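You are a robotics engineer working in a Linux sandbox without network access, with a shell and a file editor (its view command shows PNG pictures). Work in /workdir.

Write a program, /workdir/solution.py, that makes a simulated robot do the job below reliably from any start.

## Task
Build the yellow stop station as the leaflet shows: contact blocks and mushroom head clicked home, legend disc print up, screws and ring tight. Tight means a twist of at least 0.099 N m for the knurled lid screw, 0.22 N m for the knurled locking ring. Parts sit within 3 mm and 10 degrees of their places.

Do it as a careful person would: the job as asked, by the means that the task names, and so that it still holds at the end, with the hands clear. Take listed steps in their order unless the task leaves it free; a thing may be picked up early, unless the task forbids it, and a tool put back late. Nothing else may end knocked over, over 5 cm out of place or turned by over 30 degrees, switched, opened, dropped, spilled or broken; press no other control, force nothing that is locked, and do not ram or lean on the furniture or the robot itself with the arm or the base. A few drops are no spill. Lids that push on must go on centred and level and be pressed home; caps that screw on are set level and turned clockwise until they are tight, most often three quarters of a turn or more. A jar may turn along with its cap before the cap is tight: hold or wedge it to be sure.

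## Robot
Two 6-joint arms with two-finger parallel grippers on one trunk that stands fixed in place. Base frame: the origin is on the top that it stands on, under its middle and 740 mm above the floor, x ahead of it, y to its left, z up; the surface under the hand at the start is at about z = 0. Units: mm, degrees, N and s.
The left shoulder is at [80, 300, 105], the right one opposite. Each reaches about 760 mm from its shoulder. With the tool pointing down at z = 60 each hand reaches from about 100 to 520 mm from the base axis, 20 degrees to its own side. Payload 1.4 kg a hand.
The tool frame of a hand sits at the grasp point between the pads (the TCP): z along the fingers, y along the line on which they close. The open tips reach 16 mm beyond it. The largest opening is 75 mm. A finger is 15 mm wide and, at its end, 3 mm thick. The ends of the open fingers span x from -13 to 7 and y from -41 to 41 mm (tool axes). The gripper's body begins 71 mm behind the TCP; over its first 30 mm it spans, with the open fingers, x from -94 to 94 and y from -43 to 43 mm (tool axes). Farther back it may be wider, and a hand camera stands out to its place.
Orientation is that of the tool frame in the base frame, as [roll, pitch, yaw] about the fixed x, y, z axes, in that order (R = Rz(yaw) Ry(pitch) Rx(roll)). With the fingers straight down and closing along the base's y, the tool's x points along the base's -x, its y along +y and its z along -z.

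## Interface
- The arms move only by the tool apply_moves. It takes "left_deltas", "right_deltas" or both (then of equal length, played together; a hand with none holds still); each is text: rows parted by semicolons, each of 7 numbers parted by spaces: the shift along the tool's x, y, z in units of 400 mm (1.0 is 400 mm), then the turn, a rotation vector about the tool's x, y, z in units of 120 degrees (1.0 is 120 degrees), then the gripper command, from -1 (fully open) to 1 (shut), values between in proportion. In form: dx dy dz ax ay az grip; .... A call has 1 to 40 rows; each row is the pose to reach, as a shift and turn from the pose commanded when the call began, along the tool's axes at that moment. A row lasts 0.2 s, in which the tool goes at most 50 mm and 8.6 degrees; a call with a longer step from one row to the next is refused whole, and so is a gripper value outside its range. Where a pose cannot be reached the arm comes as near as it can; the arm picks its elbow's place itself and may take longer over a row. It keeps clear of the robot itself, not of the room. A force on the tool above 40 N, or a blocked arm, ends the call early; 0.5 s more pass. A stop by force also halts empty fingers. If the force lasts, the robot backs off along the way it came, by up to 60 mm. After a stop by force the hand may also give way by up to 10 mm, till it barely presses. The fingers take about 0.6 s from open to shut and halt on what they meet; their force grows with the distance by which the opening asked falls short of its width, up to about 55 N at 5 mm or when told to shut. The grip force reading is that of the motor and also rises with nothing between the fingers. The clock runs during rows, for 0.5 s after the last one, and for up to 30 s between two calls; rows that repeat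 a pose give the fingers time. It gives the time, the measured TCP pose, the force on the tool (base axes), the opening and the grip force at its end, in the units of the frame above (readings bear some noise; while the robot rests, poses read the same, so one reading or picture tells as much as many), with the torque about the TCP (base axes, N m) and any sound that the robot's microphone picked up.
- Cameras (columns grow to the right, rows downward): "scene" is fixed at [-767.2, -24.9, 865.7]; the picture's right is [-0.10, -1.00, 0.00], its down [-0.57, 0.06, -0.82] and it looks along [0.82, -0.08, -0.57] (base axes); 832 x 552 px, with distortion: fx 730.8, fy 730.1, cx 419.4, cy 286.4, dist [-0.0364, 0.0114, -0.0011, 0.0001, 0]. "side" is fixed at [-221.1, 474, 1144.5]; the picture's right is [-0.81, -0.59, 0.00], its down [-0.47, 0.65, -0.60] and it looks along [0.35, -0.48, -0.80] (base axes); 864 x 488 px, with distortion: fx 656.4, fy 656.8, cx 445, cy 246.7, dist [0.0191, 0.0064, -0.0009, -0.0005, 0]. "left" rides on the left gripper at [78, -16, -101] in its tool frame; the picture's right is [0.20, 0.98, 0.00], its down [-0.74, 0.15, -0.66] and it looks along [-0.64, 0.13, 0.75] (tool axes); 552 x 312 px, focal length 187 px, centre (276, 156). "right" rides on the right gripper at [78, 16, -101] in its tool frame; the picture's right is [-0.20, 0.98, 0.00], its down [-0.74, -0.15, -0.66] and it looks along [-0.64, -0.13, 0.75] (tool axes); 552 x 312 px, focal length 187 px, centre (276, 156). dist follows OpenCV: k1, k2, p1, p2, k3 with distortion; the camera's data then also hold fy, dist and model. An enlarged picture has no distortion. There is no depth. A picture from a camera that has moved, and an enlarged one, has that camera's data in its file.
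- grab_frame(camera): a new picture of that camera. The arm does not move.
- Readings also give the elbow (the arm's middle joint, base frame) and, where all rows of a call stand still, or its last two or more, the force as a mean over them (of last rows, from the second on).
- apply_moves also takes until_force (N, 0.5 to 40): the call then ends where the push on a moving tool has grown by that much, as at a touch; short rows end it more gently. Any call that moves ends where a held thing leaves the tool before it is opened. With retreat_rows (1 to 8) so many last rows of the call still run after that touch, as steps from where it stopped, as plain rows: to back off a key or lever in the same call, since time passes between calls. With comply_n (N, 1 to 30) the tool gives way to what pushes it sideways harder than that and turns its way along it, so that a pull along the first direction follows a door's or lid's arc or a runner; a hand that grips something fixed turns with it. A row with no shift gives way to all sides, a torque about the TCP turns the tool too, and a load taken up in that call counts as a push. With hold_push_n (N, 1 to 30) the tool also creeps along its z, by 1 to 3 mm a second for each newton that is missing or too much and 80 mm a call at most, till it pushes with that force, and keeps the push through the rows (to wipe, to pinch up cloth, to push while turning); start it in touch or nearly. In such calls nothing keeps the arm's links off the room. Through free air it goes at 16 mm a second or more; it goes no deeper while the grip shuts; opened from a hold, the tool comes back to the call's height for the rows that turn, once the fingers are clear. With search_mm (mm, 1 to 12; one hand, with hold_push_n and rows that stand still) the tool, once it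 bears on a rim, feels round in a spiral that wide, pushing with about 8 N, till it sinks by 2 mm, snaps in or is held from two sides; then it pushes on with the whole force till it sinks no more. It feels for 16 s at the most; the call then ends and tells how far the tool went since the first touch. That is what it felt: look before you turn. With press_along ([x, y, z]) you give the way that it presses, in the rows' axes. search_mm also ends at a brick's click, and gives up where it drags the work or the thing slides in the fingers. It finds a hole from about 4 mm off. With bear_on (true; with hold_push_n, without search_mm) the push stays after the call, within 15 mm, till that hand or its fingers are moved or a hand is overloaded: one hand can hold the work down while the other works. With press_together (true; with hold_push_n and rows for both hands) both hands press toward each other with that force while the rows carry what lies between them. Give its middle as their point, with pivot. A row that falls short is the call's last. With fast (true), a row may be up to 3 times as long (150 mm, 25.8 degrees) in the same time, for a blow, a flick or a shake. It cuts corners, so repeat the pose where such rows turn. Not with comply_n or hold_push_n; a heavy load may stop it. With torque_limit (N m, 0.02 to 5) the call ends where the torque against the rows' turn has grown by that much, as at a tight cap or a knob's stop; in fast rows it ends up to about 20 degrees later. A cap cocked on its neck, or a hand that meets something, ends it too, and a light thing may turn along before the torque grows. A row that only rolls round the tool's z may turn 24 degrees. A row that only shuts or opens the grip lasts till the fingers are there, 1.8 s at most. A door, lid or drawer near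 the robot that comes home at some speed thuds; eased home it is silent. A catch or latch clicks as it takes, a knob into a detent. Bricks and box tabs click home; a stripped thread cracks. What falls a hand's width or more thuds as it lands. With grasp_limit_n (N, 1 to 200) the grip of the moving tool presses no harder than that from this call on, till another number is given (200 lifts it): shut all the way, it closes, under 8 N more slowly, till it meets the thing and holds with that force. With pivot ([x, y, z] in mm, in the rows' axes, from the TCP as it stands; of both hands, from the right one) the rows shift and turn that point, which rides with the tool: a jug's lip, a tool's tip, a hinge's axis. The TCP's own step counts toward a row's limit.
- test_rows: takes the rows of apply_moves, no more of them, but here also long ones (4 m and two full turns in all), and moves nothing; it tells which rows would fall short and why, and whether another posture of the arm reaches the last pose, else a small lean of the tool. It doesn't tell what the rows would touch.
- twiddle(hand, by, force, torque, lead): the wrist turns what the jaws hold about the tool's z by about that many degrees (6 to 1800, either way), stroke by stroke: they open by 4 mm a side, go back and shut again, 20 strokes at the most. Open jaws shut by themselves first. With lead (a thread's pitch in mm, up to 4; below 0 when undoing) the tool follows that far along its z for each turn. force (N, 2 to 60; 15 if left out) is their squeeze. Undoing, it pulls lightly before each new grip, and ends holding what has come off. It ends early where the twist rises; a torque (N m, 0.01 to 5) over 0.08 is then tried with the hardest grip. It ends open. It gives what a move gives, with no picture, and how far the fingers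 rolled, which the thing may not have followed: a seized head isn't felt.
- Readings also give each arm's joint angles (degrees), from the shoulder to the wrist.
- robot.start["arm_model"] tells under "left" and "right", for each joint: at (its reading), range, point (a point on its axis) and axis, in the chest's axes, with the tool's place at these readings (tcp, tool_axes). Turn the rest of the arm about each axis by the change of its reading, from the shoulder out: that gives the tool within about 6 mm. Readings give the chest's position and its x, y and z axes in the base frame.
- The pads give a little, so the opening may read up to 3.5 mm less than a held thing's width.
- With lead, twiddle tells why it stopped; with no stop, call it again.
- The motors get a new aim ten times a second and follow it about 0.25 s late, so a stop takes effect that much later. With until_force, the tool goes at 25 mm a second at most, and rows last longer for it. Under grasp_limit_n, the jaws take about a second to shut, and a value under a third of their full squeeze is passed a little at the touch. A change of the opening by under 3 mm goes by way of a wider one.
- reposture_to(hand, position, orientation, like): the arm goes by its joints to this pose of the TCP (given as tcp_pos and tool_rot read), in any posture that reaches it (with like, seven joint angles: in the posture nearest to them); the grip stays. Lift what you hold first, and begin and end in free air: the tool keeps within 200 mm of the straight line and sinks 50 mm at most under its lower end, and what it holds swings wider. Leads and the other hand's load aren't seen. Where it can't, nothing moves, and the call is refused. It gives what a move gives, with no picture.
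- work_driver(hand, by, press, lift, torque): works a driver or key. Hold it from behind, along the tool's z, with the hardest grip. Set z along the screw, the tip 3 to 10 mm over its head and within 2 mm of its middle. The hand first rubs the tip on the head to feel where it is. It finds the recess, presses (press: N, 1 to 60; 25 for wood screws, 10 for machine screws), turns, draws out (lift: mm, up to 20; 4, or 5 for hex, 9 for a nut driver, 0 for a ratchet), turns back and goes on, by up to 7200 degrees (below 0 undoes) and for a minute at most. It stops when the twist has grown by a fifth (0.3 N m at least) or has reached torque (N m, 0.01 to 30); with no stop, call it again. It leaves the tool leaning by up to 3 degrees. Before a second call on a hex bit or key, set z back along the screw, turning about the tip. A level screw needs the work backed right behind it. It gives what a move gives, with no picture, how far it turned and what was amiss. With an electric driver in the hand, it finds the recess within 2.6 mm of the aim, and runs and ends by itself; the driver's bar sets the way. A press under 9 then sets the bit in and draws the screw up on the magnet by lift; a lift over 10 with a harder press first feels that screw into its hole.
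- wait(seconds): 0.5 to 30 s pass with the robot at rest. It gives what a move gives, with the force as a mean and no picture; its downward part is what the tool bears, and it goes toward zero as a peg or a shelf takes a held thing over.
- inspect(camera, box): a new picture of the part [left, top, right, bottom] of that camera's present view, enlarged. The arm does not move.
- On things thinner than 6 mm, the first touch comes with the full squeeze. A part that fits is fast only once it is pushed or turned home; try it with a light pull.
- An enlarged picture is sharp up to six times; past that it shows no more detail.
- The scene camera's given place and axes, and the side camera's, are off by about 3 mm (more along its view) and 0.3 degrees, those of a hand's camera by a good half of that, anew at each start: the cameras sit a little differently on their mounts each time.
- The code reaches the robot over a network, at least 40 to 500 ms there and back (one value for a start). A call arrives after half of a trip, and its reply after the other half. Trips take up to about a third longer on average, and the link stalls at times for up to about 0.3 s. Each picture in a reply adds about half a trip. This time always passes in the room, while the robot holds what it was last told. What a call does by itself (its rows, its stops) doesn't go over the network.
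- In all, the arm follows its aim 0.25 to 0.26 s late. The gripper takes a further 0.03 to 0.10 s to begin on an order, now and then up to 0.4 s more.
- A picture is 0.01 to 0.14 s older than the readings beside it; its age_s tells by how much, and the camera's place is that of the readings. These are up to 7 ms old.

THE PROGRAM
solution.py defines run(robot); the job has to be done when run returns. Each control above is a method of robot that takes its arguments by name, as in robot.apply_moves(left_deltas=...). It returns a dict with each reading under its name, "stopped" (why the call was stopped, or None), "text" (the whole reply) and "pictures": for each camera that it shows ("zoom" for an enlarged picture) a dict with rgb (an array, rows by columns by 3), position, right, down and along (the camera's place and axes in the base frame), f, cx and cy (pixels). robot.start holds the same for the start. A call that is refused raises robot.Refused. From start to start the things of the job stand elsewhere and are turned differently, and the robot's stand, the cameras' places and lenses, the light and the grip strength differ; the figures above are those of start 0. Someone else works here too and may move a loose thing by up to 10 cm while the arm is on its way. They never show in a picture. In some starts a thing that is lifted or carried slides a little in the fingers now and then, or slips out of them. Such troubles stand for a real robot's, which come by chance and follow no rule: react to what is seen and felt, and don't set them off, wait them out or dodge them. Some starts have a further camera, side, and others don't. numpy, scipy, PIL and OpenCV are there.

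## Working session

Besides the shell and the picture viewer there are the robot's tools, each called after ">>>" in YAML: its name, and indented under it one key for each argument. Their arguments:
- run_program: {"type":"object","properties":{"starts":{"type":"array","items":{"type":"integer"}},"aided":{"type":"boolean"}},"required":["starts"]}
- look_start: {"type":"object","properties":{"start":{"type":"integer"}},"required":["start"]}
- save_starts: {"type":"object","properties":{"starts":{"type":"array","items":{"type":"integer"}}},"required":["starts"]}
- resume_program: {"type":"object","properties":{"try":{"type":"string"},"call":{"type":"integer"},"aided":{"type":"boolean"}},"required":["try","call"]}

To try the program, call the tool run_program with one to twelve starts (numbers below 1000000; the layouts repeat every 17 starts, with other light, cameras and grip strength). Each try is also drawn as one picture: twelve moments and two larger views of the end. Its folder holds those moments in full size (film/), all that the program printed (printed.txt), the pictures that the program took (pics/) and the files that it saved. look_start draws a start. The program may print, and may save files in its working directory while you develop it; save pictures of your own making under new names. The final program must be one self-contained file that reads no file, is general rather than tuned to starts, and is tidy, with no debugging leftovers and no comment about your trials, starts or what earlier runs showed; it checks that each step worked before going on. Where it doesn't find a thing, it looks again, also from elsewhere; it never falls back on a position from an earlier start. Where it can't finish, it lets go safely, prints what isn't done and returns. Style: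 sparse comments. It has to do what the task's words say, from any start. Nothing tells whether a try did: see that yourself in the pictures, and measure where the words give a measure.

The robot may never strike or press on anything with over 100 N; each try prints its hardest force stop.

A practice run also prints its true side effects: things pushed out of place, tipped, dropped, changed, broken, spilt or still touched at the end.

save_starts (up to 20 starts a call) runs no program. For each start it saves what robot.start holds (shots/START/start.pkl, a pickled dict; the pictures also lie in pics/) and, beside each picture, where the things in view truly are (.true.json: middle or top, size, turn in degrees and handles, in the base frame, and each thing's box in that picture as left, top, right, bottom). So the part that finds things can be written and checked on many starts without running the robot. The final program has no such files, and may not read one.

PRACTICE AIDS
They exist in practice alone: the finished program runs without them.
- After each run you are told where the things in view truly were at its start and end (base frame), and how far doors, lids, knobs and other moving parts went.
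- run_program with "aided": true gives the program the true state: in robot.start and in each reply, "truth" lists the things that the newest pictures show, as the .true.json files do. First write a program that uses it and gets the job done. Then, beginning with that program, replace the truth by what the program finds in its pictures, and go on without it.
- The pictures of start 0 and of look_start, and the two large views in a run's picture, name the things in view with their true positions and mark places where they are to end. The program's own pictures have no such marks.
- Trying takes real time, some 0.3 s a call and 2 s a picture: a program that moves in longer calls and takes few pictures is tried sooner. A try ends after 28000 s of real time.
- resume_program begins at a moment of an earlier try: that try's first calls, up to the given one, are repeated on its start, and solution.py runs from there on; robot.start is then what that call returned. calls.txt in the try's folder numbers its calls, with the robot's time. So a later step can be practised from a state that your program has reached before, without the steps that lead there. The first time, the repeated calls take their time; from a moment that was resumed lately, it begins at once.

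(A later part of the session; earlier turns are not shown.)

```bash
cd /workdir; cat src/a_geometry.py src/d_world.py src/e_arm.py
```

```text
"""Assembles the stop station: contact blocks, grommets, lid, screws, legend disc, ring and mushroom head.

Parts are located by fitting their outlines to pictures. Every fit also refines one Kalman filter that holds the
parts' poses together with the errors of the arms and cameras. Units are mm, degrees and N.
"""
import collections
import contextlib
import functools
import itertools

import cv2
import numpy as np
from scipy.spatial import ConvexHull
from scipy.spatial.transform import Rotation

# ---------------------------------------------------------------------------------------------- geometry

inv, norm = np.linalg.inv, np.linalg.norm


def turn(axis, degrees):
    a, i = np.radians(degrees), "xyz".index(axis)
    j, k = (i + 1) % 3, (i + 2) % 3
    M = np.zeros(np.shape(a) + (4, 4))
    M[..., i, i] = M[..., 3, 3] = 1
    M[..., j, j] = M[..., k, k] = np.cos(a)
    M[..., k, j], M[..., j, k] = np.sin(a), -np.sin(a)
    return M


def shift(x=0.0, y=0.0, z=0.0):
    M = np.tile(np.eye(4), np.broadcast(x, y, z).shape + (1, 1))
    M[..., 0, 3], M[..., 1, 3], M[..., 2, 3] = x, y, z
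    return M


def frame(axes, origin):
    return np.r_[np.c_[axes, origin], [[0, 0, 0, 1]]]


def twist(x):
    return frame(Rotation.from_rotvec(x[3:], degrees=True).as_matrix(), x[:3])


def untwist(M):
    return np.r_[M[:3, 3], Rotation.from_matrix(M[:3, :3]).as_rotvec(degrees=True)]


def adjoint(M):
    A = np.kron(np.eye(2), M[:3, :3])
    A[:3, 3:] = np.radians(np.cross(M[:3, 3], M[:3, :3].T).T)
    return A


def move(M, points):
    return np.asarray(points) @ np.swapaxes(M[..., :3, :3], -1, -2) + M[..., None, :3, 3]


def blend(a, b, share):
    return a @ twist(share * untwist(inv(a) @ b))


def spread(pose, across, up, tilt, yaw):
    """Covariance, in a pose's own axes, of errors that are given about the vertical."""
    R = np.kron(np.eye(2), pose[:3, :3])
    return R.T @ np.diag(np.square([across, across, up, tilt, tilt, yaw])) @ R


SHOULDER = {"left": np.array([60.0, 300, 105]), "right": np.array([60.0, -300, 105])}
LOWEST, HIGHEST = np.array([-148.0, -88, 2, -88, 2, -118]), np.array([148.0, 118, 175, 88, 178, 118])
JOINT_AXES = np.array([[0, 0, 1], [0, 1, 0], [0, 1, 0], [0, 1, 0], [0, 0, -1], [1, 0, 0]])
FLANGE = turn("y", 90) @ shift(44, 0, 166.2)


def links(side, q):
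    """The frames of the six joints and of the tool."""
    q = np.moveaxis(q, -1, 0)
    steps = [shift(*SHOULDER[side]) @ turn("z", q[0]), shift(20) @ turn("y", q[1]),
             shift(z=264) @ turn("y", q[2] - 90), shift(245, 0, 60) @ turn("y", q[3]),
             shift(74) @ turn("z", 90 - q[4]), turn("x", q[5]), FLANGE]
    return np.stack(list(itertools.accumulate(steps, np.matmul)), -3)


def forward(side, q):
    return links(side, q)[..., 6, :, :]


def inverse(side, pose):
    """Joint angles for tool poses; nan where they are out of reach."""
    wrist = pose @ inv(FLANGE)
    x, y, z = np.moveaxis(wrist[..., :3, 3] - SHOULDER[side], -1, 0)
    swing = np.degrees(np.arctan2(y, x))
    L = turn("z", -swing) @ wrist
    aside = np.degrees(np.arcsin(np.clip(L[..., 1, 0], -1, 1)))
    pitch = (np.degrees(np.arctan2(-L[..., 2, 0], L[..., 0, 0])) + 90) % 360 - 90
    roll = np.degrees(np.arctan2(-L[..., 1, 2], L[..., 1, 1]))
    out, up = np.hypot(x, y) - 20 - 74 * np.cos(np.radians(pitch)), z + 74 * np.sin(np.radians(pitch))
    span, fore = np.hypot(out, up), np.hypot(245, 60)
    with np.errstate(invalid="ignore"):
        shoulder = np.degrees(np.arctan2(out, up) - np.arccos((span**2 + 264**2 - fore**2) / (2 * span * 264)))
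        elbow = 180 - np.degrees(np.arccos((264**2 + fore**2 - span**2) / (2 * 264 * fore)) - np.arctan2(60, 245))
    return np.stack([swing, shoulder, elbow, pitch + 90 - shoulder - elbow, 90 - aside, roll], -1)


def jacobian(side, q, pose):
    """How a frame carried by the tool shifts and turns, in its own axes, per degree of each joint."""
    return np.stack([adjoint(inv(pose) @ F)[:, 3:] @ a for F, a in zip(links(side, q), JOINT_AXES)], 1)
# ---------------------------------------------------------------------------------------------- the estimate


class Trouble(Exception):
    """A step did not go as planned and may be tried again."""


class Missing(Trouble):
    """A thing was not found from any viewpoint."""


class Belief:
    """One Gaussian over all unknown offsets and twists."""

    def __init__(self):
        self.mean, self.covariance = np.zeros(0), np.zeros((0, 0))

    def add(self, sigmas):
        index = len(self.mean) + np.arange(len(sigmas))
        self.mean, self.covariance = np.pad(self.mean, (0, len(sigmas))), np.pad(self.covariance, (0, len(sigmas)))
        self.covariance[index, index] = np.square(sigmas)
        return index

    def fade(self, index, keep, covariance):
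        self.mean[index] *= keep
        self.covariance[index] *= keep
        self.covariance[:, index] *= keep
        self.covariance[np.ix_(index, index)] += (1 - keep**2) * covariance

    def widen(self, index, covariance):
        self.covariance[np.ix_(index, index)] += covariance

    def matrix(self, terms):
        J = np.zeros((6, len(self.mean)))
        for index, block in terms:
            J[:, index] += block
        return J

    def predict(self, terms):
        J = self.matrix(terms)
        return J @ self.covariance @ J.T + 1e-4 * np.eye(6)

    def update(self, terms, fit):
        before = self.predict(terms)
        gain = self.covariance @ self.matrix(terms).T @ inv(before)
        self.mean += gain @ untwist(inv(fit.guess) @ fit.pose)
        self.covariance -= gain @ (before - fit.covariance) @ gain.T
        self.covariance = (self.covariance + self.covariance.T) / 2


class Thing:
    """fallen: it may lie any way up. askew: it doesn't rest squarely on the table."""

    def __init__(self, belief, kind):
        self.belief, self.kind, self.model, self.bodies = belief, kind, kind.model, kind.bodies
        self.index, self.anchor, self.hand, self.last = belief.add(np.zeros(6)), None, None, None
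        self.free = np.outer(*[[1, 1, 1, 1, 1, not kind.round]] * 2)
        self.fallen = self.askew = False

    def put(self, pose, covariance, hand=None, askew=False):
        self.anchor, self.hand, self.askew = pose, hand, askew
        self.belief.fade(self.index, 0, covariance * self.free)

    def loosen(self, covariance):
        self.belief.widen(self.index, covariance * self.free)

    def lose(self, fallen=False):
        self.last, self.anchor, self.hand = self.pose, None, None
        self.fallen |= fallen

    @property
    def lost(self):
        return self.anchor is None

    @property
    def leeway(self):
        """How it may have shifted unseen."""
        return self.free * (spread(self.pose, 3, 3, 8, 8) if self.hand or self.askew else spread(self.pose, 4, 0.1, 0.1, 6))

    @property
    def local(self):
        """The pose in the hand that holds it, else in the base frame."""
        self.anchor = self.anchor @ twist(self.belief.mean[self.index])
        self.belief.mean[self.index] = 0
        return self.anchor

    @property
    def pose(self):
        return self.hand.pose @ self.local if self.hand else self.local

    @property
    def middle(self):
        return move(self.pose, [self.model.middle])[0]


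class Camera:
    """A fixed camera. Its true pose is the given one times a small unknown twist."""

    def __init__(self, world, name, sigmas=(3, 3, 8, 0.3, 0.3, 0.3)):
        self.world, self.belief, self.name = world, world.belief, name
        picture = world.robot.start["pictures"][name]
        self.given, self.whole, self.mount = picture_pose(picture), View(picture), self.belief.add(sigmas)
        self.tone = None

    @property
    def eye(self):
        return self.given @ twist(self.belief.mean[self.mount])

    def terms(self, pose, hand=None):
        """How the unknowns act on where a thing at this pose appears."""
        return [(self.mount, -adjoint(inv(pose) @ self.eye))]

    def shoot(self, low=0, high=1e4):
        """A picture enlarged on a box of pixels."""
        size = self.whole.size
        span = size * np.clip(((high - low) / size).max(), 1 / 6, 1)
        corner = np.clip((low + high - span) / 2, 0, size - span)
        reply = self.world.robot.inspect(camera=self.name, box=[int(round(v)) for v in (*corner, *(corner + span))])
        return View(reply["pictures"]["zoom"])

    def shoot_at(self, points, border):
        X = move(inv(self.eye), points)
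        pixels, border = self.whole.project(X), border * self.whole.focal / max(X[:, 2].mean(), 50) + 4
        return self.shoot(np.maximum(pixels.min(0) - border, 0), np.minimum(pixels.max(0) + border, self.whole.size))

    def doubt(self, thing):
        """By how many mm a thing may appear beside where it is expected."""
        spread = self.belief.predict(self.terms(thing.pose, thing.hand) + [(thing.index, np.eye(6))])[:3, :3]
        ray = inv(thing.pose)[:3] @ self.eye[:, 3]
        return np.sqrt(np.trace(spread) - ray @ spread @ ray / (ray @ ray))

    def around(self, *things):
        """Models and poses in the view of all but these things."""
        others = [(t.model, t.pose) for t in self.world.known() if t not in things]
        others += [(finger_model(arm.gap), arm.pose) for arm in self.world.arms]
        return [(model, inv(self.eye) @ pose) for model, pose in others]

    def behind(self, point, *things):
        """Where the ray through a point first meets the table or a thing other than these, and the material there."""
        eye = self.eye
        ray = move(inv(eye), [point])
        hits = [(eye[2, 3] / (eye[2, 3] - point[2]), "table")]
        for model, pose in self.around(*things):
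            depth, solid, _ = model.cast(pose, ray)
            hits.append((depth[0], model.solids[solid[0]].material))
        depth, material = min(hits)
        return move(eye, depth * ray)[0], material

    def loosen(self):
        """Allows for a larger error in where the camera is."""

    def measure(self, view, thing, start=None):
        """Fits the thing in the view, allowing that it has shifted, and updates the belief if it is there."""
        terms, strict = self.terms(thing.pose, thing.hand) + [(thing.index, np.eye(6))], self.belief.covariance.copy()
        guess, others = inv(self.eye) @ thing.pose, self.around(thing)
        start = None if start is None else inv(self.eye) @ start
        fit = first = Fit(view, thing.model, guess, self.belief.predict(terms), others, start)
        if fit.support < 0.8 or fit.surprise > 4:
            thing.loosen(thing.leeway)
            if not thing.hand:
                self.loosen()
            loose = Fit(view, thing.model, guess, self.belief.predict(terms), others, start)
            if loose.support > fit.support + (0.07 if fit.surprise < 4 else -0.02):
                fit = loose
        good = fit.support > thing.kind.least and fit.surprise < 6
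        debug_fit(self, view, thing, fit, good, fit is not first)  #dbg
        if fit is first or not good:
            self.belief.covariance = strict
        if good:
            self.belief.update(terms, fit)
        return good

    def view_of(self, *things, border=8.0):
        return self.shoot_at(np.concatenate([move(t.pose, t.model.points[t.model.sharp]) for t in things]), border)

    def best_of(self, view, thing, poses, covariance, handicaps=0.0):
        """Of the fits from several poses the best one, as its support and its pose."""
        others = self.around(thing)
        fits = [Fit(view, thing.model, seen, covariance, others, seen) for seen in inv(self.eye) @ np.array(poses)]
        log("    best_of", thing.kind.name, np.array([fit.support for fit in fits]))  #dbg
        fit = fits[np.argmax(np.array([fit.support for fit in fits]) - handicaps)]
        debug_fit(self, view, thing, fit, True)  #dbg
        return fit.support, self.eye @ fit.pose
# ---------------------------------------------------------------------------------------------- the arms

SLACK = np.array([0.33, 0.5, 0.62, 0.47, 0.48, 0.42])  # how far friction lets each joint lag its command
STIFFNESS = np.radians([80, 80, 80, 10, 10, 10])  # N m a degree
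ROCK = SLACK * [1, 1, -1, 1, 1, 1]
DRIFT = np.diag(np.square([0.7, 0.7, 0.7, 0.18, 0.18, 0.18]))  # what the arm's model leaves unexplained
PLAY = np.square([[0.12]])


def eased(length):
    """Shares of a way, one a row, that start and end gently and never step more than 1 / length."""
    rows = int(np.ceil(length + 1.5 * np.sqrt(min(length, 4)) + 0.2))
    speed = np.minimum(np.minimum(np.arange(1, rows + 1), np.arange(rows, 0, -1)), 3.0)
    return np.cumsum(speed) / speed.sum()


class Arm(Camera):
    """An arm with its hand camera. Poses are true ones; joint angles are those that the motors read."""

    def __init__(self, world, side):
        super().__init__(world, side, (1.7, 1.7, 5, 0.2, 0.2, 0.2))
        self.offsets, self.stand = self.belief.add([1.5, 1.2, 1.5, 2.5, 2.5, 3.5]), self.belief.add([10, 8, 7])
        self.sag, self.play, self.drift = self.belief.add([0.2]), self.belief.add([0.12]), self.belief.add(np.zeros(6))
        self.belief.fade(self.drift, 0, DRIFT)
        self.joints, self.grip, self.load, self.chances = None, -1.0, None, 0
        self.met = self.clicked = False
        self.read(world.robot.start)
        self.command = forward(side, self.joints)
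        self.bracket = inv(self.command) @ self.given

    def read(self, reply):
        self.reply = reply
        axes = Rotation.from_euler("xyz", reply[self.name + "_tool_rot"], degrees=True).as_matrix()
        joints = inverse(self.name, frame(axes, reply[self.name + "_tcp_pos"]))
        if self.joints is not None:
            self.belief.fade(self.drift, np.exp(-abs(joints - self.joints).sum() / 60 - 0.02), DRIFT)
            self.belief.fade(self.play, 0.3, PLAY)
        self.joints, self.gap = joints, reply[self.name + "_finger_gap"]

    def errors(self, q):
        x = self.belief.mean
        return x[self.offsets] + x[self.play] * np.eye(6)[0] + x[self.sag] * self.lever(q)

    @staticmethod
    def lever(q):
        return np.sin(np.radians(q[..., 1:2])) * 2 * np.eye(6)[1]

    @property
    def cargo(self):
        """Points all over the held part, in the tool frame."""
        return move(self.load.local, self.load.kind.balls) if self.load else ()

    def pose_at(self, q):
        x = self.belief.mean
        return shift(*x[self.stand]) @ forward(self.name, q + self.errors(q)) @ twist(x[self.drift])

    def joints_for(self, pose):
        x = self.belief.mean
        q = inverse(self.name, shift(*-x[self.stand]) @ pose @ inv(twist(x[self.drift])))
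        return q - self.errors(q)

    @property
    def pose(self):
        return self.pose_at(self.joints)

    @property
    def eye(self):
        return self.pose @ self.bracket @ twist(self.belief.mean[self.mount])

    def terms(self, pose, hand=None):
        if hand is self:
            return super().terms(pose)
        J = -jacobian(self.name, self.joints + self.errors(self.joints),
                      shift(*-self.belief.mean[self.stand]) @ pose)
        return super().terms(pose) + [
            (self.offsets, J), (self.play, J[:, :1]), (self.sag, J @ self.lever(self.joints)[:, None]),
            (self.stand, -np.eye(6, 3) @ pose[:3, :3].T), (self.drift, -adjoint(inv(pose) @ self.pose))]

    def loosen(self):
        self.belief.widen(self.drift, 10 * DRIFT)

    def find_fingers(self):
        """Measures how the camera sits on the hand."""
        model, terms = finger_model(self.gap), self.terms(self.pose, self)
        view = self.shoot_at(move(self.pose, [(6, s * self.gap / 2, z) for s in (1, -1) for z in (12, -25)]), 12)
        fit = Fit(view, model, inv(self.eye) @ self.pose, self.belief.predict(terms))
        debug_fit(self, view, None, fit, fit.support > 0.7)  #dbg
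        if fit.support > 0.7:
            self.belief.update(terms, fit)
        return fit.support > 0.7

    def send(self, path, **options):
        """Commands joint angles, one set a row. Tells whether all rows were played."""
        if np.isnan(path).any():
            raise Trouble("a pose is out of reach")
        robot, gap = self.world.robot, untwist(inv(self.command) @ forward(self.name, path[0]))
        lead_in = int(max(norm(gap[:3]) / 40, norm(gap[3:]) / 7.5) / (3 if options.get("fast") else 1))
        path = np.r_[np.linspace(self.commanded, path[0], lead_in + 2)[1:-1], path]
        for k in range(0, len(path), 40):
            poses = forward(self.name, path[k:k + 40])
            rows = [np.r_[untwist(inv(self.command) @ M) / np.repeat([400, 120], 3), self.grip] for M in poses]
            text = ";".join(" ".join(f"{v:.6f}" for v in row) for row in rows)
            try:
                self.read(robot.apply_moves(**{self.name + "_deltas": text}, **options))
            except robot.Refused as refusal:
                raise Trouble(f"a move was refused: {refusal}") from refusal
            text = self.reply["text"]
            self.clicked |= "snap" in text or "click" in text
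            played = not self.reply["stopped"] and "out of reach" not in text
            self.command = poses[-1] if played else forward(self.name, self.joints)
            debug_send(self, played)  #dbg
            if self.load and (self.gap < 1 or "left the tool" in text):
                thing, self.load = self.load, None
                thing.lose(fallen=True)
                raise Trouble(f"the {thing.kind.name} slipped out of the fingers")
            if not played:
                return False
        return True

    @property
    def commanded(self):
        return inverse(self.name, self.command)

    def rows_along(self, path, speed=1.0):
        """Rows along densely spaced joint angles, each joint commanded ahead by its friction."""
        poses = forward(self.name, path)
        steps = np.maximum(norm(np.diff(poses[:, :3, 3], axis=0), axis=1) / 38,
                           norm(np.diff(poses[:, :3, :3], axis=0), axis=(1, 2)) / 0.15)
        way = np.r_[0, np.cumsum(np.maximum(steps, abs(np.diff(path, axis=0)).max(1) / 9) / speed + 1e-9)]
        rows = np.stack([np.interp(eased(way[-1]) * way[-1], way, angles) for angles in path.T], 1)
        return rows + SLACK * np.tanh(np.diff(rows, axis=0, prepend=path[:1]) / 0.05)

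    def learn(self, goal):
        """Puts half of what a free move has missed down to sag, which later commands then make up for."""
        self.command = forward(self.name, self.commanded + 0.5 * np.clip(self.joints - goal, -2 * SLACK, 2 * SLACK))

    def line(self, start, end):
        path = self.joints_for(np.array([blend(start, end, share) for share in np.linspace(0, 1, 12)]))
        if np.isnan(path).any():
            raise Trouble("a pose is out of reach")
        return np.clip(path, LOWEST + 0.8, HIGHEST - 0.8)

    def glide(self, *poses, speed=0.4):
        """Moves the tool along straight lines through the poses."""
        lines = [self.line(a, b) for a, b in zip((self.pose,) + poses, poses)]
        if self.send(np.concatenate([self.rows_along(line, speed) for line in lines])):
            self.learn(lines[-1][-1])

    def settle(self, pose, rows=12):
        """Rocks the joints about a nearby pose, less and less, so that friction leaves them in its middle."""
        goal = np.clip(self.joints_for(pose), LOWEST + 1, HIGHEST - 1)
        swing = np.linspace(1.7, 0.7, rows) * (-1)**np.arange(rows)
        if self.send(goal + np.r_[swing, 0][:, None] * ROCK):
            self.learn(goal)

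    def travel(self, goal, gap=None):
        """Goes round whatever is in the way to a pose or to joint angles, with the fingers at a gap."""
        goal = self.joints_for(goal) if np.ndim(goal) == 2 else goal
        if np.isnan(goal).any():
            raise Trouble("a pose is out of reach")
        path = Space(self.world, self).route(np.clip(goal, LOWEST + 1, HIGHEST - 1), self.gap, self.cargo)
        if not self.send(self.rows_along(path, 0.7 if self.load else 1.0)):
            raise Trouble("the arm was stopped on its way")
        self.learn(path[-1])
        if gap is not None and not self.load:
            self.open(gap)

    def sink(self, pose, speed=12.0):
        """Moves slowly to a pose with rocking joints, so that what the hand holds can find its own way."""
        path, rows = self.line(self.pose, pose), 4 + int(norm((pose - self.pose)[:3, 3]) / (0.2 * speed))
        shares = np.minimum(np.arange(1, rows + 1) / (rows - 3), 1)
        path = np.stack([np.interp(shares, np.linspace(0, 1, len(path)), angles) for angles in path.T], 1)
        path += 0.5 * SLACK * np.tanh((path[-1] - path[0]) / 0.3)
        return self.send(np.r_[path + 0.9 * (-1)**np.arange(rows)[:, None] * ROCK, path[-1:]])

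    def lead(self, point, force):
        """How far the commands have to run ahead of the joints to press straight down on a point."""
        J = jacobian(self.name, self.joints + self.errors(self.joints), shift(*point - self.belief.mean[self.stand]))
        return -force / 1000 * np.degrees(J[2]) / STIFFNESS

    def press(self, point, force):
        """Presses on a point that the tool already bears on, then lets up."""
        start, lead = self.commanded, self.lead(point, force)
        lead += SLACK * np.tanh(lead)
        shares = np.r_[np.linspace(0.12, 1, 8), 1, 1][:, None]
        self.send(np.clip(start + shares * (self.joints + lead - start), LOWEST, HIGHEST))
        log("  press", force, "F", self.reply.get(self.name + "_mean force"), "z %.1f" % self.pose[2, 3], sounds(self.reply))  #dbg
        self.send(np.linspace(self.commanded, self.joints + 0.15 * lead, 4)[1:])

    def open(self, gap):
        grip = float(np.clip(1 - gap / 37.5, -1, 1))
        if grip != self.grip:
            self.grip = grip
            self.send([self.commanded])

    def shut(self, force=200):
        self.grip = 1.0
        self.send([self.commanded], grasp_limit_n=force)
```

```bash
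cd /workdir; cat src/f_kinds.py src/g_planning.py
```

```text
# ---------------------------------------------------------------------------------------------- kinds of things

TIP = 14.1  # how far the fingertips reach beyond the tool point
Body = collections.namedtuple("Body", "pose half corner ball")
Grasp = collections.namedtuple("Grasp", "pose width cost skew")  # skew: how far the closing jaws can turn the part
Sign = collections.namedtuple("Sign", "colour material height radius")  # the patch that gives a thing away
LEAFLET_BOARD = shift(y=-96) @ turn("x", -30)
PEG = shift(45)  # where on the holder the disc lies
LEANS = (-35, -25, -12, 0, 12, 22, 32, 40, 46, 50)
ROUGH = 4.0  # the cost of a grasp that only serves to fetch or turn a part


def slab(x0, x1, y0, y1, z0, z1, corner=0.0, at=np.eye(4)):
    low, high = np.array([x0, y0, z0]), np.array([x1, y1, z1])
    return Body(at @ shift(*(low + high) / 2), (high - low) / 2, corner, 0)


def post(radius, z0, z1, at=np.eye(4)):
    return slab(-radius, radius, -radius, radius, z0, z1, radius, at)


def carried(bodies, pose):
    return [body._replace(pose=pose @ body.pose) for body in bodies]


def pinch(height, azimuth, lean):
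    """A tool pose with the pads over the origin and their lowest corner at a height."""
    drop = 3 * np.cos(np.radians(lean)) + 6 * abs(np.sin(np.radians(lean)))
    return shift(z=height + drop) @ turn("z", azimuth) @ turn("y", 180 - lean) @ shift(z=3 - TIP)


def pinches(width, height, azimuths=(0,), rest=np.eye(4), cost=0.0, skew=0, leans=LEANS):
    return [Grasp(inv(rest) @ pinch(height, azimuth, lean), width, cost, skew) for azimuth in azimuths for lean in leans]


def rough(width, height, azimuths, rest=np.eye(4)):
    return pinches(width, height, azimuths, rest, ROUGH, 15, (-40,) + LEANS)


def tipped(axis, degrees, centre, height):
    """A part turned about a point of its own axis, which then stands at a height over the origin."""
    return shift(z=height) @ turn(axis, degrees) @ shift(z=-centre)


class Kind:
    """fold: in how many turns about z it looks the same. rests: the ways in which it can lie, the usual one first.
    least: the share of its outline that a picture has to show."""

    def __init__(self, name, solids, bodies, sign=None, fold=1, grasps=(), rests=(np.eye(4),), least=0.58):
        self.name, self.model, self.bodies, self.grasps, self.rests = name, Model(solids), bodies, grasps, rests
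        self.sign, self.least = sign, least
        self.turns, self.round = turn("z", np.arange(fold) * 360 / fold), fold > 2
        balls = []
        for pose, half, corner, _ in bodies if grasps else []:
            grid = np.array(list(itertools.product(*(np.linspace(-h, h, 2 + int(h / 8)) for h in half))))
            grid[:, :2] *= np.minimum(1, (corner or 1e3) / (norm(grid[:, :2], axis=1, keepdims=True) + 1e-9))
            balls += list(move(pose, grid))
        self.balls = np.array(balls)

    def bottom(self, pose):
        return move(pose, self.model.points)[..., 2].min(-1)

    def yaws(self, rest, step):
        return turn("z", np.arange(0, 360 / len(self.turns) if abs(rest[2, 2]) > 0.99 else 360, step))

    def tumbles(self, floor):
        """Poses at all slants with the lowest point at a height."""
        poses = [turn("y", slant) @ turn("z", roll) for slant in np.arange(0, 181, 22.5)
                 for roll in range(0, 180 if slant % 180 and not self.round else 1, 30)]
        return [shift(z=floor - self.bottom(pose)) @ pose for pose in poses]


def block_kind(colour):
    flat, edgewise = tipped("y", 90, 20, 5.8), tipped("x", 90, 20, 16.8)
    grasps = pinches(33.6, 28) + pinches(33.6, 31, cost=0.4) + rough(11.6, 24, (90,))
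    grasps += rough(33.6, 0.5, (0, 180), flat) + rough(11.6, 11, (90, 270), edgewise)
    return Kind(colour + " block", block_solids(colour), [slab(-6, 6, -17, 17, 0, 40), slab(-3, 3, -4, 4, 40, 43.5)],
                Sign(colour, colour, 22, 14), 2, grasps, (np.eye(4), flat, edgewise))


def grommet_kind():
    flat, edgewise, inverted = tipped("y", 90, 9.6, 7.55), tipped("x", 90, 9.6, 10.5), tipped("y", 180, 9.6, 9.2)
    grasps = pinches(21, 10, skew=15) + rough(15, 4, (90,)) + rough(21, 1, (0, 180), flat)
    grasps += rough(15, 4, (90, 270), edgewise) + rough(21, 3, (0,), inverted) + rough(15, 3, (90,), inverted)
    return Kind("grommet", grommet_solids(), [slab(-7.5, 7.5, -10.5, 10.5, 0, 19)], Sign("drab", "rubber", 10, 9), 2,
                grasps, (np.eye(4), flat, edgewise, inverted))


def screw_kind():
    flat, inverted = tipped("y", 90, 6.8, 7.7), tipped("y", 180, 6.8, 6.85)
    grasps = pinches(15.4, 1, (0, 180), flat, skew=25) + rough(15.4, 1, (0,), inverted)
    grasps += pinches(3.4, 0, (0, 180), shift(28) @ flat, ROUGH + 2, 65)
    return Kind("screw", screw_solids(), [post(7.7, 0, 13.7), post(1.7, -33.6, 0)], Sign("yellow", "brass", 8, 8), 24,
                grasps, (flat, inverted))


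def ring_kind():
    rim = tipped("y", 90, 5, 15.65)
    grasps = pinches(31.3, 0.5) + rough(31.3, 9, (0, 180), rim) + rough(10, 20, (90, 270), rim)
    return Kind("ring", ring_solids(), [post(15.7, 0, 10)], Sign("grey", "steel", 10, 15), 24, grasps, (np.eye(4), rim), 0.45)


def head_kind():
    rim, inverted = tipped("y", 90, 14.5, 19.1), tipped("y", 180, 14.5, 7)
    grasps = pinches(38.2, 8) + rough(38.2, 12, (0, 180), rim) + rough(38.2, 0.5, (0,), inverted)
    return Kind("mushroom head", head_solids(), [post(11.2, 0, 10.2), post(19.1, 10.2, 21.5)], Sign("red", "red", 17, 17),
                24, grasps, (np.eye(4), rim, inverted))


def base_kind():
    half = [slab(-37, 37, 33.2, 36, 10, 42), slab(34.2, 37, -36, 36, 10, 42)]
    half += [post(5.3, 10, 47.5, shift(28, y)) for y in (27, -27)]
    return Kind("base", base_solids(), [slab(-70, 70, -60, 60, 0, 10)] + half + carried(half, turn("z", 180)),
                Sign("dark", "black", 30, 36), 2, least=0.5)


def leaflet_kind():
    bodies = [slab(-213, 213, -3, back, -100, up, at=LEAFLET_BOARD) for back, up in ((8, 306), (85, 250), (170, 175))]
    return Kind("leaflet", [box(-210, 210, 0, 3, 0, 303, "white").moved(LEAFLET_BOARD)], bodies)


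RED_BLOCK, GREEN_BLOCK, GROMMET, SCREW = block_kind("red"), block_kind("green"), grommet_kind(), screw_kind()
RING, HEAD, BASE, LEAFLET = ring_kind(), head_kind(), base_kind(), leaflet_kind()
LID = Kind("lid", lid_solids(), [slab(-37, 37, -36, 36, 0, 34), post(10.3, 34, 48.3), post(5, 48.3, 59.5)],
           Sign("yellow", "yellow", 25, 36), 2, pinches(20.6, 36.5, range(0, 180, 15)))
DISC = Kind("legend disc", disc_solids(), [post(28.3, 0, 2)], Sign("yellow", "lemon", 31, 25), 24,
            pinches(56.6, -3.5) + pinches(56.6, -0.5, cost=2, leans=(0, 12)), (shift(z=30), np.eye(4)))
HOLDER = Kind("holder", holder_solids(), [slab(-80, 80, -20, 20, 0, 18), post(16, 18, 35, PEG)], least=0.45)
# ---------------------------------------------------------------------------------------------- planning

# Balls that cover an arm: the link that carries each, its place there and its radius.
ARM_BALLS = np.array([
    (0, 0, 0, -60, 42), (1, 0, 0, 0, 50), (1, 0, 0, 90, 40), (1, 0, 0, 180, 40), (2, 0, 0, 0, 52), (2, 45, 0, 55, 50),
    (2, 120, 0, 60, 36), (2, 180, 0, 60, 36), (3, 0, 0, 0, 44), (4, 0, 0, 0, 42), (4, 0, 0, 55, 42),
    (6, -44, 0, -120, 41), (6, 84, 16, -107, 22), (6, 25, 8, -107, 14), (6, 55, 12, -107, 14)]
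    + [(6, x, y, -80, 23) for x in (-76, -44, -12) for y in (-30, 0, 30)])
FINGER_BALLS = np.array([(x, r + inner, z, r) for z, front, back, count, inner, r in (
    (12.6, 4.7, -4.7, 3, 0, 1.5), (6, 4.3, -9.5, 3, 0, 2), (-2, 3.6, -15.5, 3, 0, 2.6), (-12, 2.8, -23.5, 4, 0.5, 3.6),
    (-25, 0, -35, 3, 0.5, 6.5), (-42, -3, -50, 3, 0.5, 11), (-58, -7, -65, 3, 0.5, 14))
    for x in np.linspace(front, back, count)])
MAST = [post(60, 0, 50), post(48, 50, 110), post(32, 0, 520, shift(z=90) @ turn("y", -21))]
HOME, TUCKED = np.array([0.0, -15, 100, 68, 90, 0]), np.array([0.0, -27, 119, 66, 90, 0])
FAR = 20.0


def arm_balls(arm, q, gap, load=()):
    """Centres and radii of the balls that cover an arm in some postures, and the points that it carries."""
    frames = shift(*arm.belief.mean[arm.stand]) @ links(arm.name, q + arm.errors(q))
    places = np.c_[ARM_BALLS[:, 1:4] * [1, 1 if arm.name == "right" else -1, 1], np.ones(len(ARM_BALLS))]
    centres = [np.einsum("nsij,sj->nsi", frames[:, ARM_BALLS[:, 0], :3], places)]
    finger = FINGER_BALLS[:, :3] + np.reshape(gap, (-1, 1, 1)) * [0, 0.5, 0]
    centres += [move(frames[:, 6], points) for points in (finger, finger * [1, -1, 1], np.reshape(load, (-1, 3)))]
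    return np.concatenate(centres, 1), np.r_[ARM_BALLS[:, 4], np.tile(FINGER_BALLS[:, 3], 2), np.ones(len(load))]


class Space:
    """The room that one arm has to move in."""

    def __init__(self, world, arm, without=()):
        self.arm, other = arm, world.other(arm)
        centres, radii = arm_balls(other, other.joints[None], other.gap)
        bodies = MAST + [Body(shift(*c), np.zeros(3), 0, r + 10) for c, r in zip(centres[0], radii) if r > 4]
        for thing in world.known():
            if thing.hand is not arm and thing not in without:
                bodies += carried(thing.bodies, thing.pose)
        poses, self.half, self.corner, self.ball = (np.array(column) for column in zip(*bodies))
        self.centres, self.axes = poses[:, :3, 3], poses[:, :3, :3]

    def distance(self, centres, radii):
        """From each ball to the nearest body, up to FAR."""
        bound = norm(self.half, axis=1) + self.ball + FAR
        squares = (centres**2).sum(1)[:, None] - 2 * centres @ self.centres.T + (self.centres**2).sum(1)
        i, j = np.nonzero(squares < (bound + radii[:, None])**2)
        d = abs(np.einsum("ni,nij->nj", centres[i] - self.centres[j], self.axes[j])) - self.half[j]
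        flat = d[:, :2] + self.corner[j, None]
        d = np.c_[norm(np.maximum(flat, 0), axis=1) + np.minimum(flat.max(1), 0) - self.corner[j], d[:, 2]]
        gaps = np.full(len(centres), FAR)
        np.minimum.at(gaps, i, norm(np.maximum(d, 0), axis=1) + np.minimum(d.max(1), 0) - self.ball[j] - radii[i])
        return gaps

    def clearance(self, q, gap, load=()):
        gap, gaps = np.broadcast_to(gap, len(q)), [np.zeros(0)]
        for k in range(0, len(q), 100):
            centres, radii = arm_balls(self.arm, q[k:k + 100], gap[k:k + 100], load)
            own = norm(centres[:, 11:, None] - centres[:, None, :4], axis=3) - radii[11:, None] - radii[:4]
            centres, radii = centres[:, 2:], radii[2:]
            room = self.distance(centres.reshape(-1, 3), np.tile(radii, len(centres))).reshape(len(centres), -1)
            height = centres[..., 2] - radii + 2.5 * (radii < 2.1)  # the fingertips may touch the table
            gaps.append(np.minimum(np.minimum(room, height).min(1), own.min((1, 2))))
        return np.concatenate(gaps)

    def strain(self, ways, gap):
        """How awkward each way is; a way is a few tool poses, the first one at the work. inf if it can't be gone."""
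        q = self.arm.joints_for(ways)
        margin = np.minimum(q - np.maximum(LOWEST, [-180, -180, 20, -180, 0, -180]), HIGHEST - q).min((0, 2))
        cost, k = np.full(len(margin), np.inf), np.flatnonzero(margin > 2)
        gap, clear = np.broadcast_to(gap, len(margin)), np.full(len(margin), FAR)
        for step in q:
            clear[k] = np.minimum(clear[k], self.clearance(step[k], gap[k]))
            k = k[clear[k] > 0.7]
        cost[k] = 4 * np.exp(-margin[k] / 5) + 3 * np.exp(-clear[k] / 1.5) + ((q[0, k, 4:] - [90, 0])**2) @ [2e-4, 3e-5]
        return cost

    def route(self, goal, gap, load=()):
        """Densely spaced joint angles from where the arm is to the goal."""
        start, rng = self.arm.joints, np.random.default_rng(0)
        ends = self.clearance(np.array([start, goal]), gap, load)
        lifts = [[q + share * (HOME - q) * [0, 1, 1, 1, 1, 0] for share in (0, 0.15, 0.3, 0.6, 1)] for q in (start, goal)]
        detours = [(a, b) for a in lifts[0] for b in lifts[1]]
        detours.sort(key=lambda via: abs(np.diff([start, *via, goal], axis=0))[:, :4].sum())
        for _ in range(150):
            scatter = rng.normal(size=(2, 6)) * [15, 15, 15, 20, 15, 25] * rng.random()
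            detours.append(np.clip([lift[rng.integers(5)] for lift in lifts] + scatter, LOWEST + 20, HIGHEST - 3))
        best, best_path = -np.inf, None
        for via in detours:
            corners = np.array([start, *via, goal])
            path = np.concatenate([np.linspace(a, b, 1 + int(abs((b - a) * [1, 1, 1, 1, 0.6, 0.3]).max() / 1.2), False)
                                   for a, b in zip(corners, corners[1:])] + [[goal]])
            tips = forward(self.arm.name, path)[:, :3, 3]
            wanted = np.minimum(ends[:, None] - 1 + 0.12 * norm(tips - tips[[0, -1], None], axis=2), 14).min(0)
            spare = (self.clearance(path, gap, load) - wanted).min()
            if spare > best:
                best, best_path = spare, path
            if spare >= 0:
                break
        if best < -4 or ends[1] < -2:
            raise Trouble("there is no free way for the arm")
        return best_path


def approach(poses, rise=12.0, back=30.0):
    return np.stack([poses, shift(z=rise / 2) @ poses, shift(z=rise) @ poses, shift(z=rise) @ poses @ shift(z=-back)])


def leaning(poses):
    return np.degrees(np.arctan2(-poses[..., 2, 0], -poses[..., 2, 2]))


def skewed(tools, degrees, up):
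    """Tool poses turned about the vertical through the pads, and raised."""
    pads = (tools @ shift(z=TIP - 3))[..., :3, 3].T
    return shift(z=up) @ shift(*pads) @ turn("z", degrees) @ shift(*-pads) @ tools


def opening(grasp, skew=0):
    return min(grasp.width + 10 + 19 * np.tan(np.radians(abs(skew))), 75)


# Heights above a place: where the fingers let go, where the part can first touch, and where it is well clear.
Place = collections.namedtuple("Place", "pose release entry clear lean force")
# Ways to bend a grasp that doesn't fit as it is: degrees to turn it about the vertical and mm to raise it.
MAKESHIFTS = [(s * skew, 0) for skew in (8, 15, 25, 35, 45, 55, 65) for s in (1, -1)]
MAKESHIFTS += [(skew, up) for skew in (0, 15, -15) for up in (2, 4, 6)] + [(0, 0)]
LET_FALL = 5  # from how high a part may be let go over the table


def grasp_costs(space, kind, grasps, poses, place=None, makeshift=None):
    """For each pose of a part, each grasp and each of the part's like turns, the cost of holding it so."""
    skew, up = makeshift or (0, 0)
    tools = poses[:, None, None] @ kind.turns @ np.array([g.pose for g in grasps])[:, None]
    cost = 16 * abs(tools[..., 2, 1]) + [[g.cost / 2 + abs(skew) / 10 + up * (1 + 9 / g.width) if g.skew >= abs(skew)
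                                          else np.inf] for g in grasps]
    gaps = np.zeros(cost.shape) + [[g.width + 5 if place else opening(g, skew)] for g in grasps]
    usable = (abs(tools[..., 2, 1]) < (0.55 if makeshift else 0.1)) & (tools[..., 2, 2] < -0.5) & (cost < np.inf)
    if place:
        usable &= [[g.cost < ROUGH] for g in grasps]
        cost += np.polyval([0.6, 1, 0], np.square((leaning(tools) - place.lean) / 20))
        ways = approach(shift(z=place.release) @ tools[usable], place.clear - place.release, 0)
    else:
        cost += np.square((leaning(tools) - 10) / 50)
        ways = approach(skewed(tools[usable], skew, up))
    cost[usable] += np.max([space.strain(ways, gaps[usable] - less) for less in ((0, 6) if place else (0,))], 0)
    return np.where(usable, cost, np.inf)


def fitting_costs(space, kind, grasps, places, makeshift=None):
    """For each place, grasp and like turn, the cost of putting a part in."""
    station = space.arm.world.station.pose
    costs = [grasp_costs(space, kind, grasps, (station @ place.pose)[None], place, makeshift)[0] for place in places]
    return np.array(costs) + norm(station[:3, 3] - SHOULDER[space.arm.name]) / 100


def free_spots(world, thing, count=6):
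    """Places on the table, well apart, where a part can be set down."""
    hull = ConvexHull(world.ground).equations
    grid = np.stack(np.meshgrid(np.arange(60, 520, 12.0), np.arange(-500, 500, 12.0), [14.0]), -1).reshape(-1, 3)
    grid = grid[(grid[:, :2] @ hull[:, :2].T + hull[:, 2]).max(1) < -15]
    size = norm(move(thing.kind.rests[0], thing.kind.balls)[:, :2], axis=1).max()
    space = Space(world, world.arms[0], [thing])
    room = space.distance(grid, np.full(len(grid), size + 15)) + 15
    reach = np.array([norm((grid - SHOULDER[arm.name])[:, :2], axis=1) for arm in world.arms])
    merit = np.where(room > 6, room - abs(reach - 270).min(0) / 8, -np.inf)
    spots = []
    for bonus in [-reach.max(0) / 3] + [0] * (count - 1):
        if merit.max() > -np.inf:
            spots.append(grid[(merit + bonus).argmax(), :2])
            merit[norm(grid[:, :2] - spots[-1], axis=1) < 90] = -np.inf
    return spots


def stopovers(world, thing, spaces, ends):
    """Poses on the table, the costs for each arm and grasp of putting a part there, and of the rest of the way."""
    kind = thing.kind
    rests = [rest for rest in kind.rests if kind.bottom(rest) < 1][:None if thing.fallen else 1]
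    poses = np.array([shift(*spot) @ yaw @ rest for spot in free_spots(world, thing, 4 if len(rests) > 1 else 6)
                      for rest in rests for yaw in kind.yaws(rest, 22.5)])
    if not len(poses):
        raise Trouble("there is no room on the table")
    picks, falls = (np.stack([grasp_costs(space, kind, kind.grasps, shift(z=up) @ poses).min(2) for space in spaces], 1)
                    for up in (0, LET_FALL))
    puts = np.minimum(picks, falls + 2)
    hops = np.array([(pick + puts).min((1, 2)) for pick in picks])
    hops += norm(poses[:, None, :2, 3] - poses[:, :2, 3], axis=2) / 300
    rest = (picks + ends).min((1, 2))
    for _ in range(3):
        rest = np.minimum(rest, (hops + rest + 5).min(1))
    return poses, puts, rest + 5 + norm(poses[:, :2, 3] - thing.pose[:2, 3], axis=1) / 300


def choose_grasp(world, thing, places):
    """How the cheapest way to one of the places begins: arm, grasp, makeshift, and whether it leads straight there."""
    kind, spaces = thing.kind, [Space(world, arm, [thing]) for arm in world.arms]
    ends = np.array([fitting_costs(space, kind, kind.grasps, places).min((0, 2)) for space in spaces])
    for variants in ([None], [None] + MAKESHIFTS):
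        picks = np.array([[grasp_costs(space, kind, kind.grasps, thing.pose[None], None, variant)[0]
                           + 2 * (not space.arm.met) + 4 * bool(variant) for space in spaces] for variant in variants])
        picks += world.whims(picks.shape[:3])[..., None]
        if picks.min() < 9:
            break
    total = (picks[0].min(2) + ends)[None]
    if picks.min() < np.inf and not total.min() < ends.min() + 7:
        _, puts, rest = stopovers(world, thing, spaces, ends)
        total = np.r_[total, [picks.min((0, 3)) + (puts + np.minimum(rest, 99)[:, None, None]).min(0)]]
    if total.min() == np.inf:
        raise Trouble(f"no grasp brings the {kind.name} to its place")
    detour, side, index = np.unravel_index(total.argmin(), total.shape)
    picks = picks[:None if detour else 1, side, index]
    variant, like = np.unravel_index(picks.argmin(), picks.shape)
    grasp = kind.grasps[index]._replace(pose=kind.turns[like] @ kind.grasps[index].pose)
    log("  plan", kind.name, thing.pose[:3, 3], world.arms[side].name, "total %.1f" % total.min(), "via table" if detour else "direct", "lean %.0f" % leaning(thing.pose @ grasp.pose), "w", grasp.width, grasp.cost, variants[variant], "tilt %.2f" % (thing.pose @ grasp.pose)[2, 1], "up", thing.pose[2, :3], "askew" * thing.askew)  #dbg
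    return world.arms[side], grasp, variants[variant] or (0, 0), not detour


def choose_place(world, arm, places):
    """The place that the held part is best put in, and in which of its like turns."""
    held = [Grasp(inv(arm.load.local), arm.gap, 0, 0)]
    costs = fitting_costs(Space(world, arm), arm.load.kind, held, places, (0, 0))[:, 0]
    index, like = np.unravel_index((costs + world.whims(costs.shape) / 2).argmin(), costs.shape)
    log("  target", index, "%.1f" % costs.min())  #dbg
    return (places[index], arm.load.kind.turns[like]) if costs.min() < 22 else (None, None)


def choose_stopover(world, arm, places):
    """A pose on the table for the held part. If it is held so that no rest can be reached, any low pose."""
    thing, kind, space = arm.load, arm.load.kind, Space(world, arm)
    spaces, held = [Space(world, either, [thing]) for either in world.arms], [Grasp(inv(thing.local), arm.gap, 0, 0)]
    ends = np.array([fitting_costs(either, kind, kind.grasps, places).min((0, 2)) for either in spaces])
    poses, _, rest = stopovers(world, thing, spaces, ends)
    anyhow = np.array([shift(*spot) @ pinch(2, azimuth, 12) @ thing.local
                       for spot in free_spots(world, thing) for azimuth in (-45, 0, 45)])
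    anyhow = shift(z=np.maximum(2 - kind.bottom(anyhow), 0)) @ anyhow
    poses = np.concatenate([poses, shift(z=LET_FALL) @ poses, anyhow])
    rest = np.r_[np.minimum(rest, 99), np.minimum(rest, 99) + 2, np.full(len(anyhow), 90)]
    costs = grasp_costs(space, kind, held, poses, None, (0, 0))[:, 0] + rest[:, None]
    index, like = np.unravel_index(costs.argmin(), costs.shape)
    log("  target table", poses[index][:3, 3], "up", poses[index][2, :3], "%.1f" % costs.min(), "rest %.1f" % rest[index])  #dbg
    if costs.min() == np.inf:
        raise Trouble(f"the {kind.name} can't be set down as it is held")
    return poses[index] @ kind.turns[like]
```

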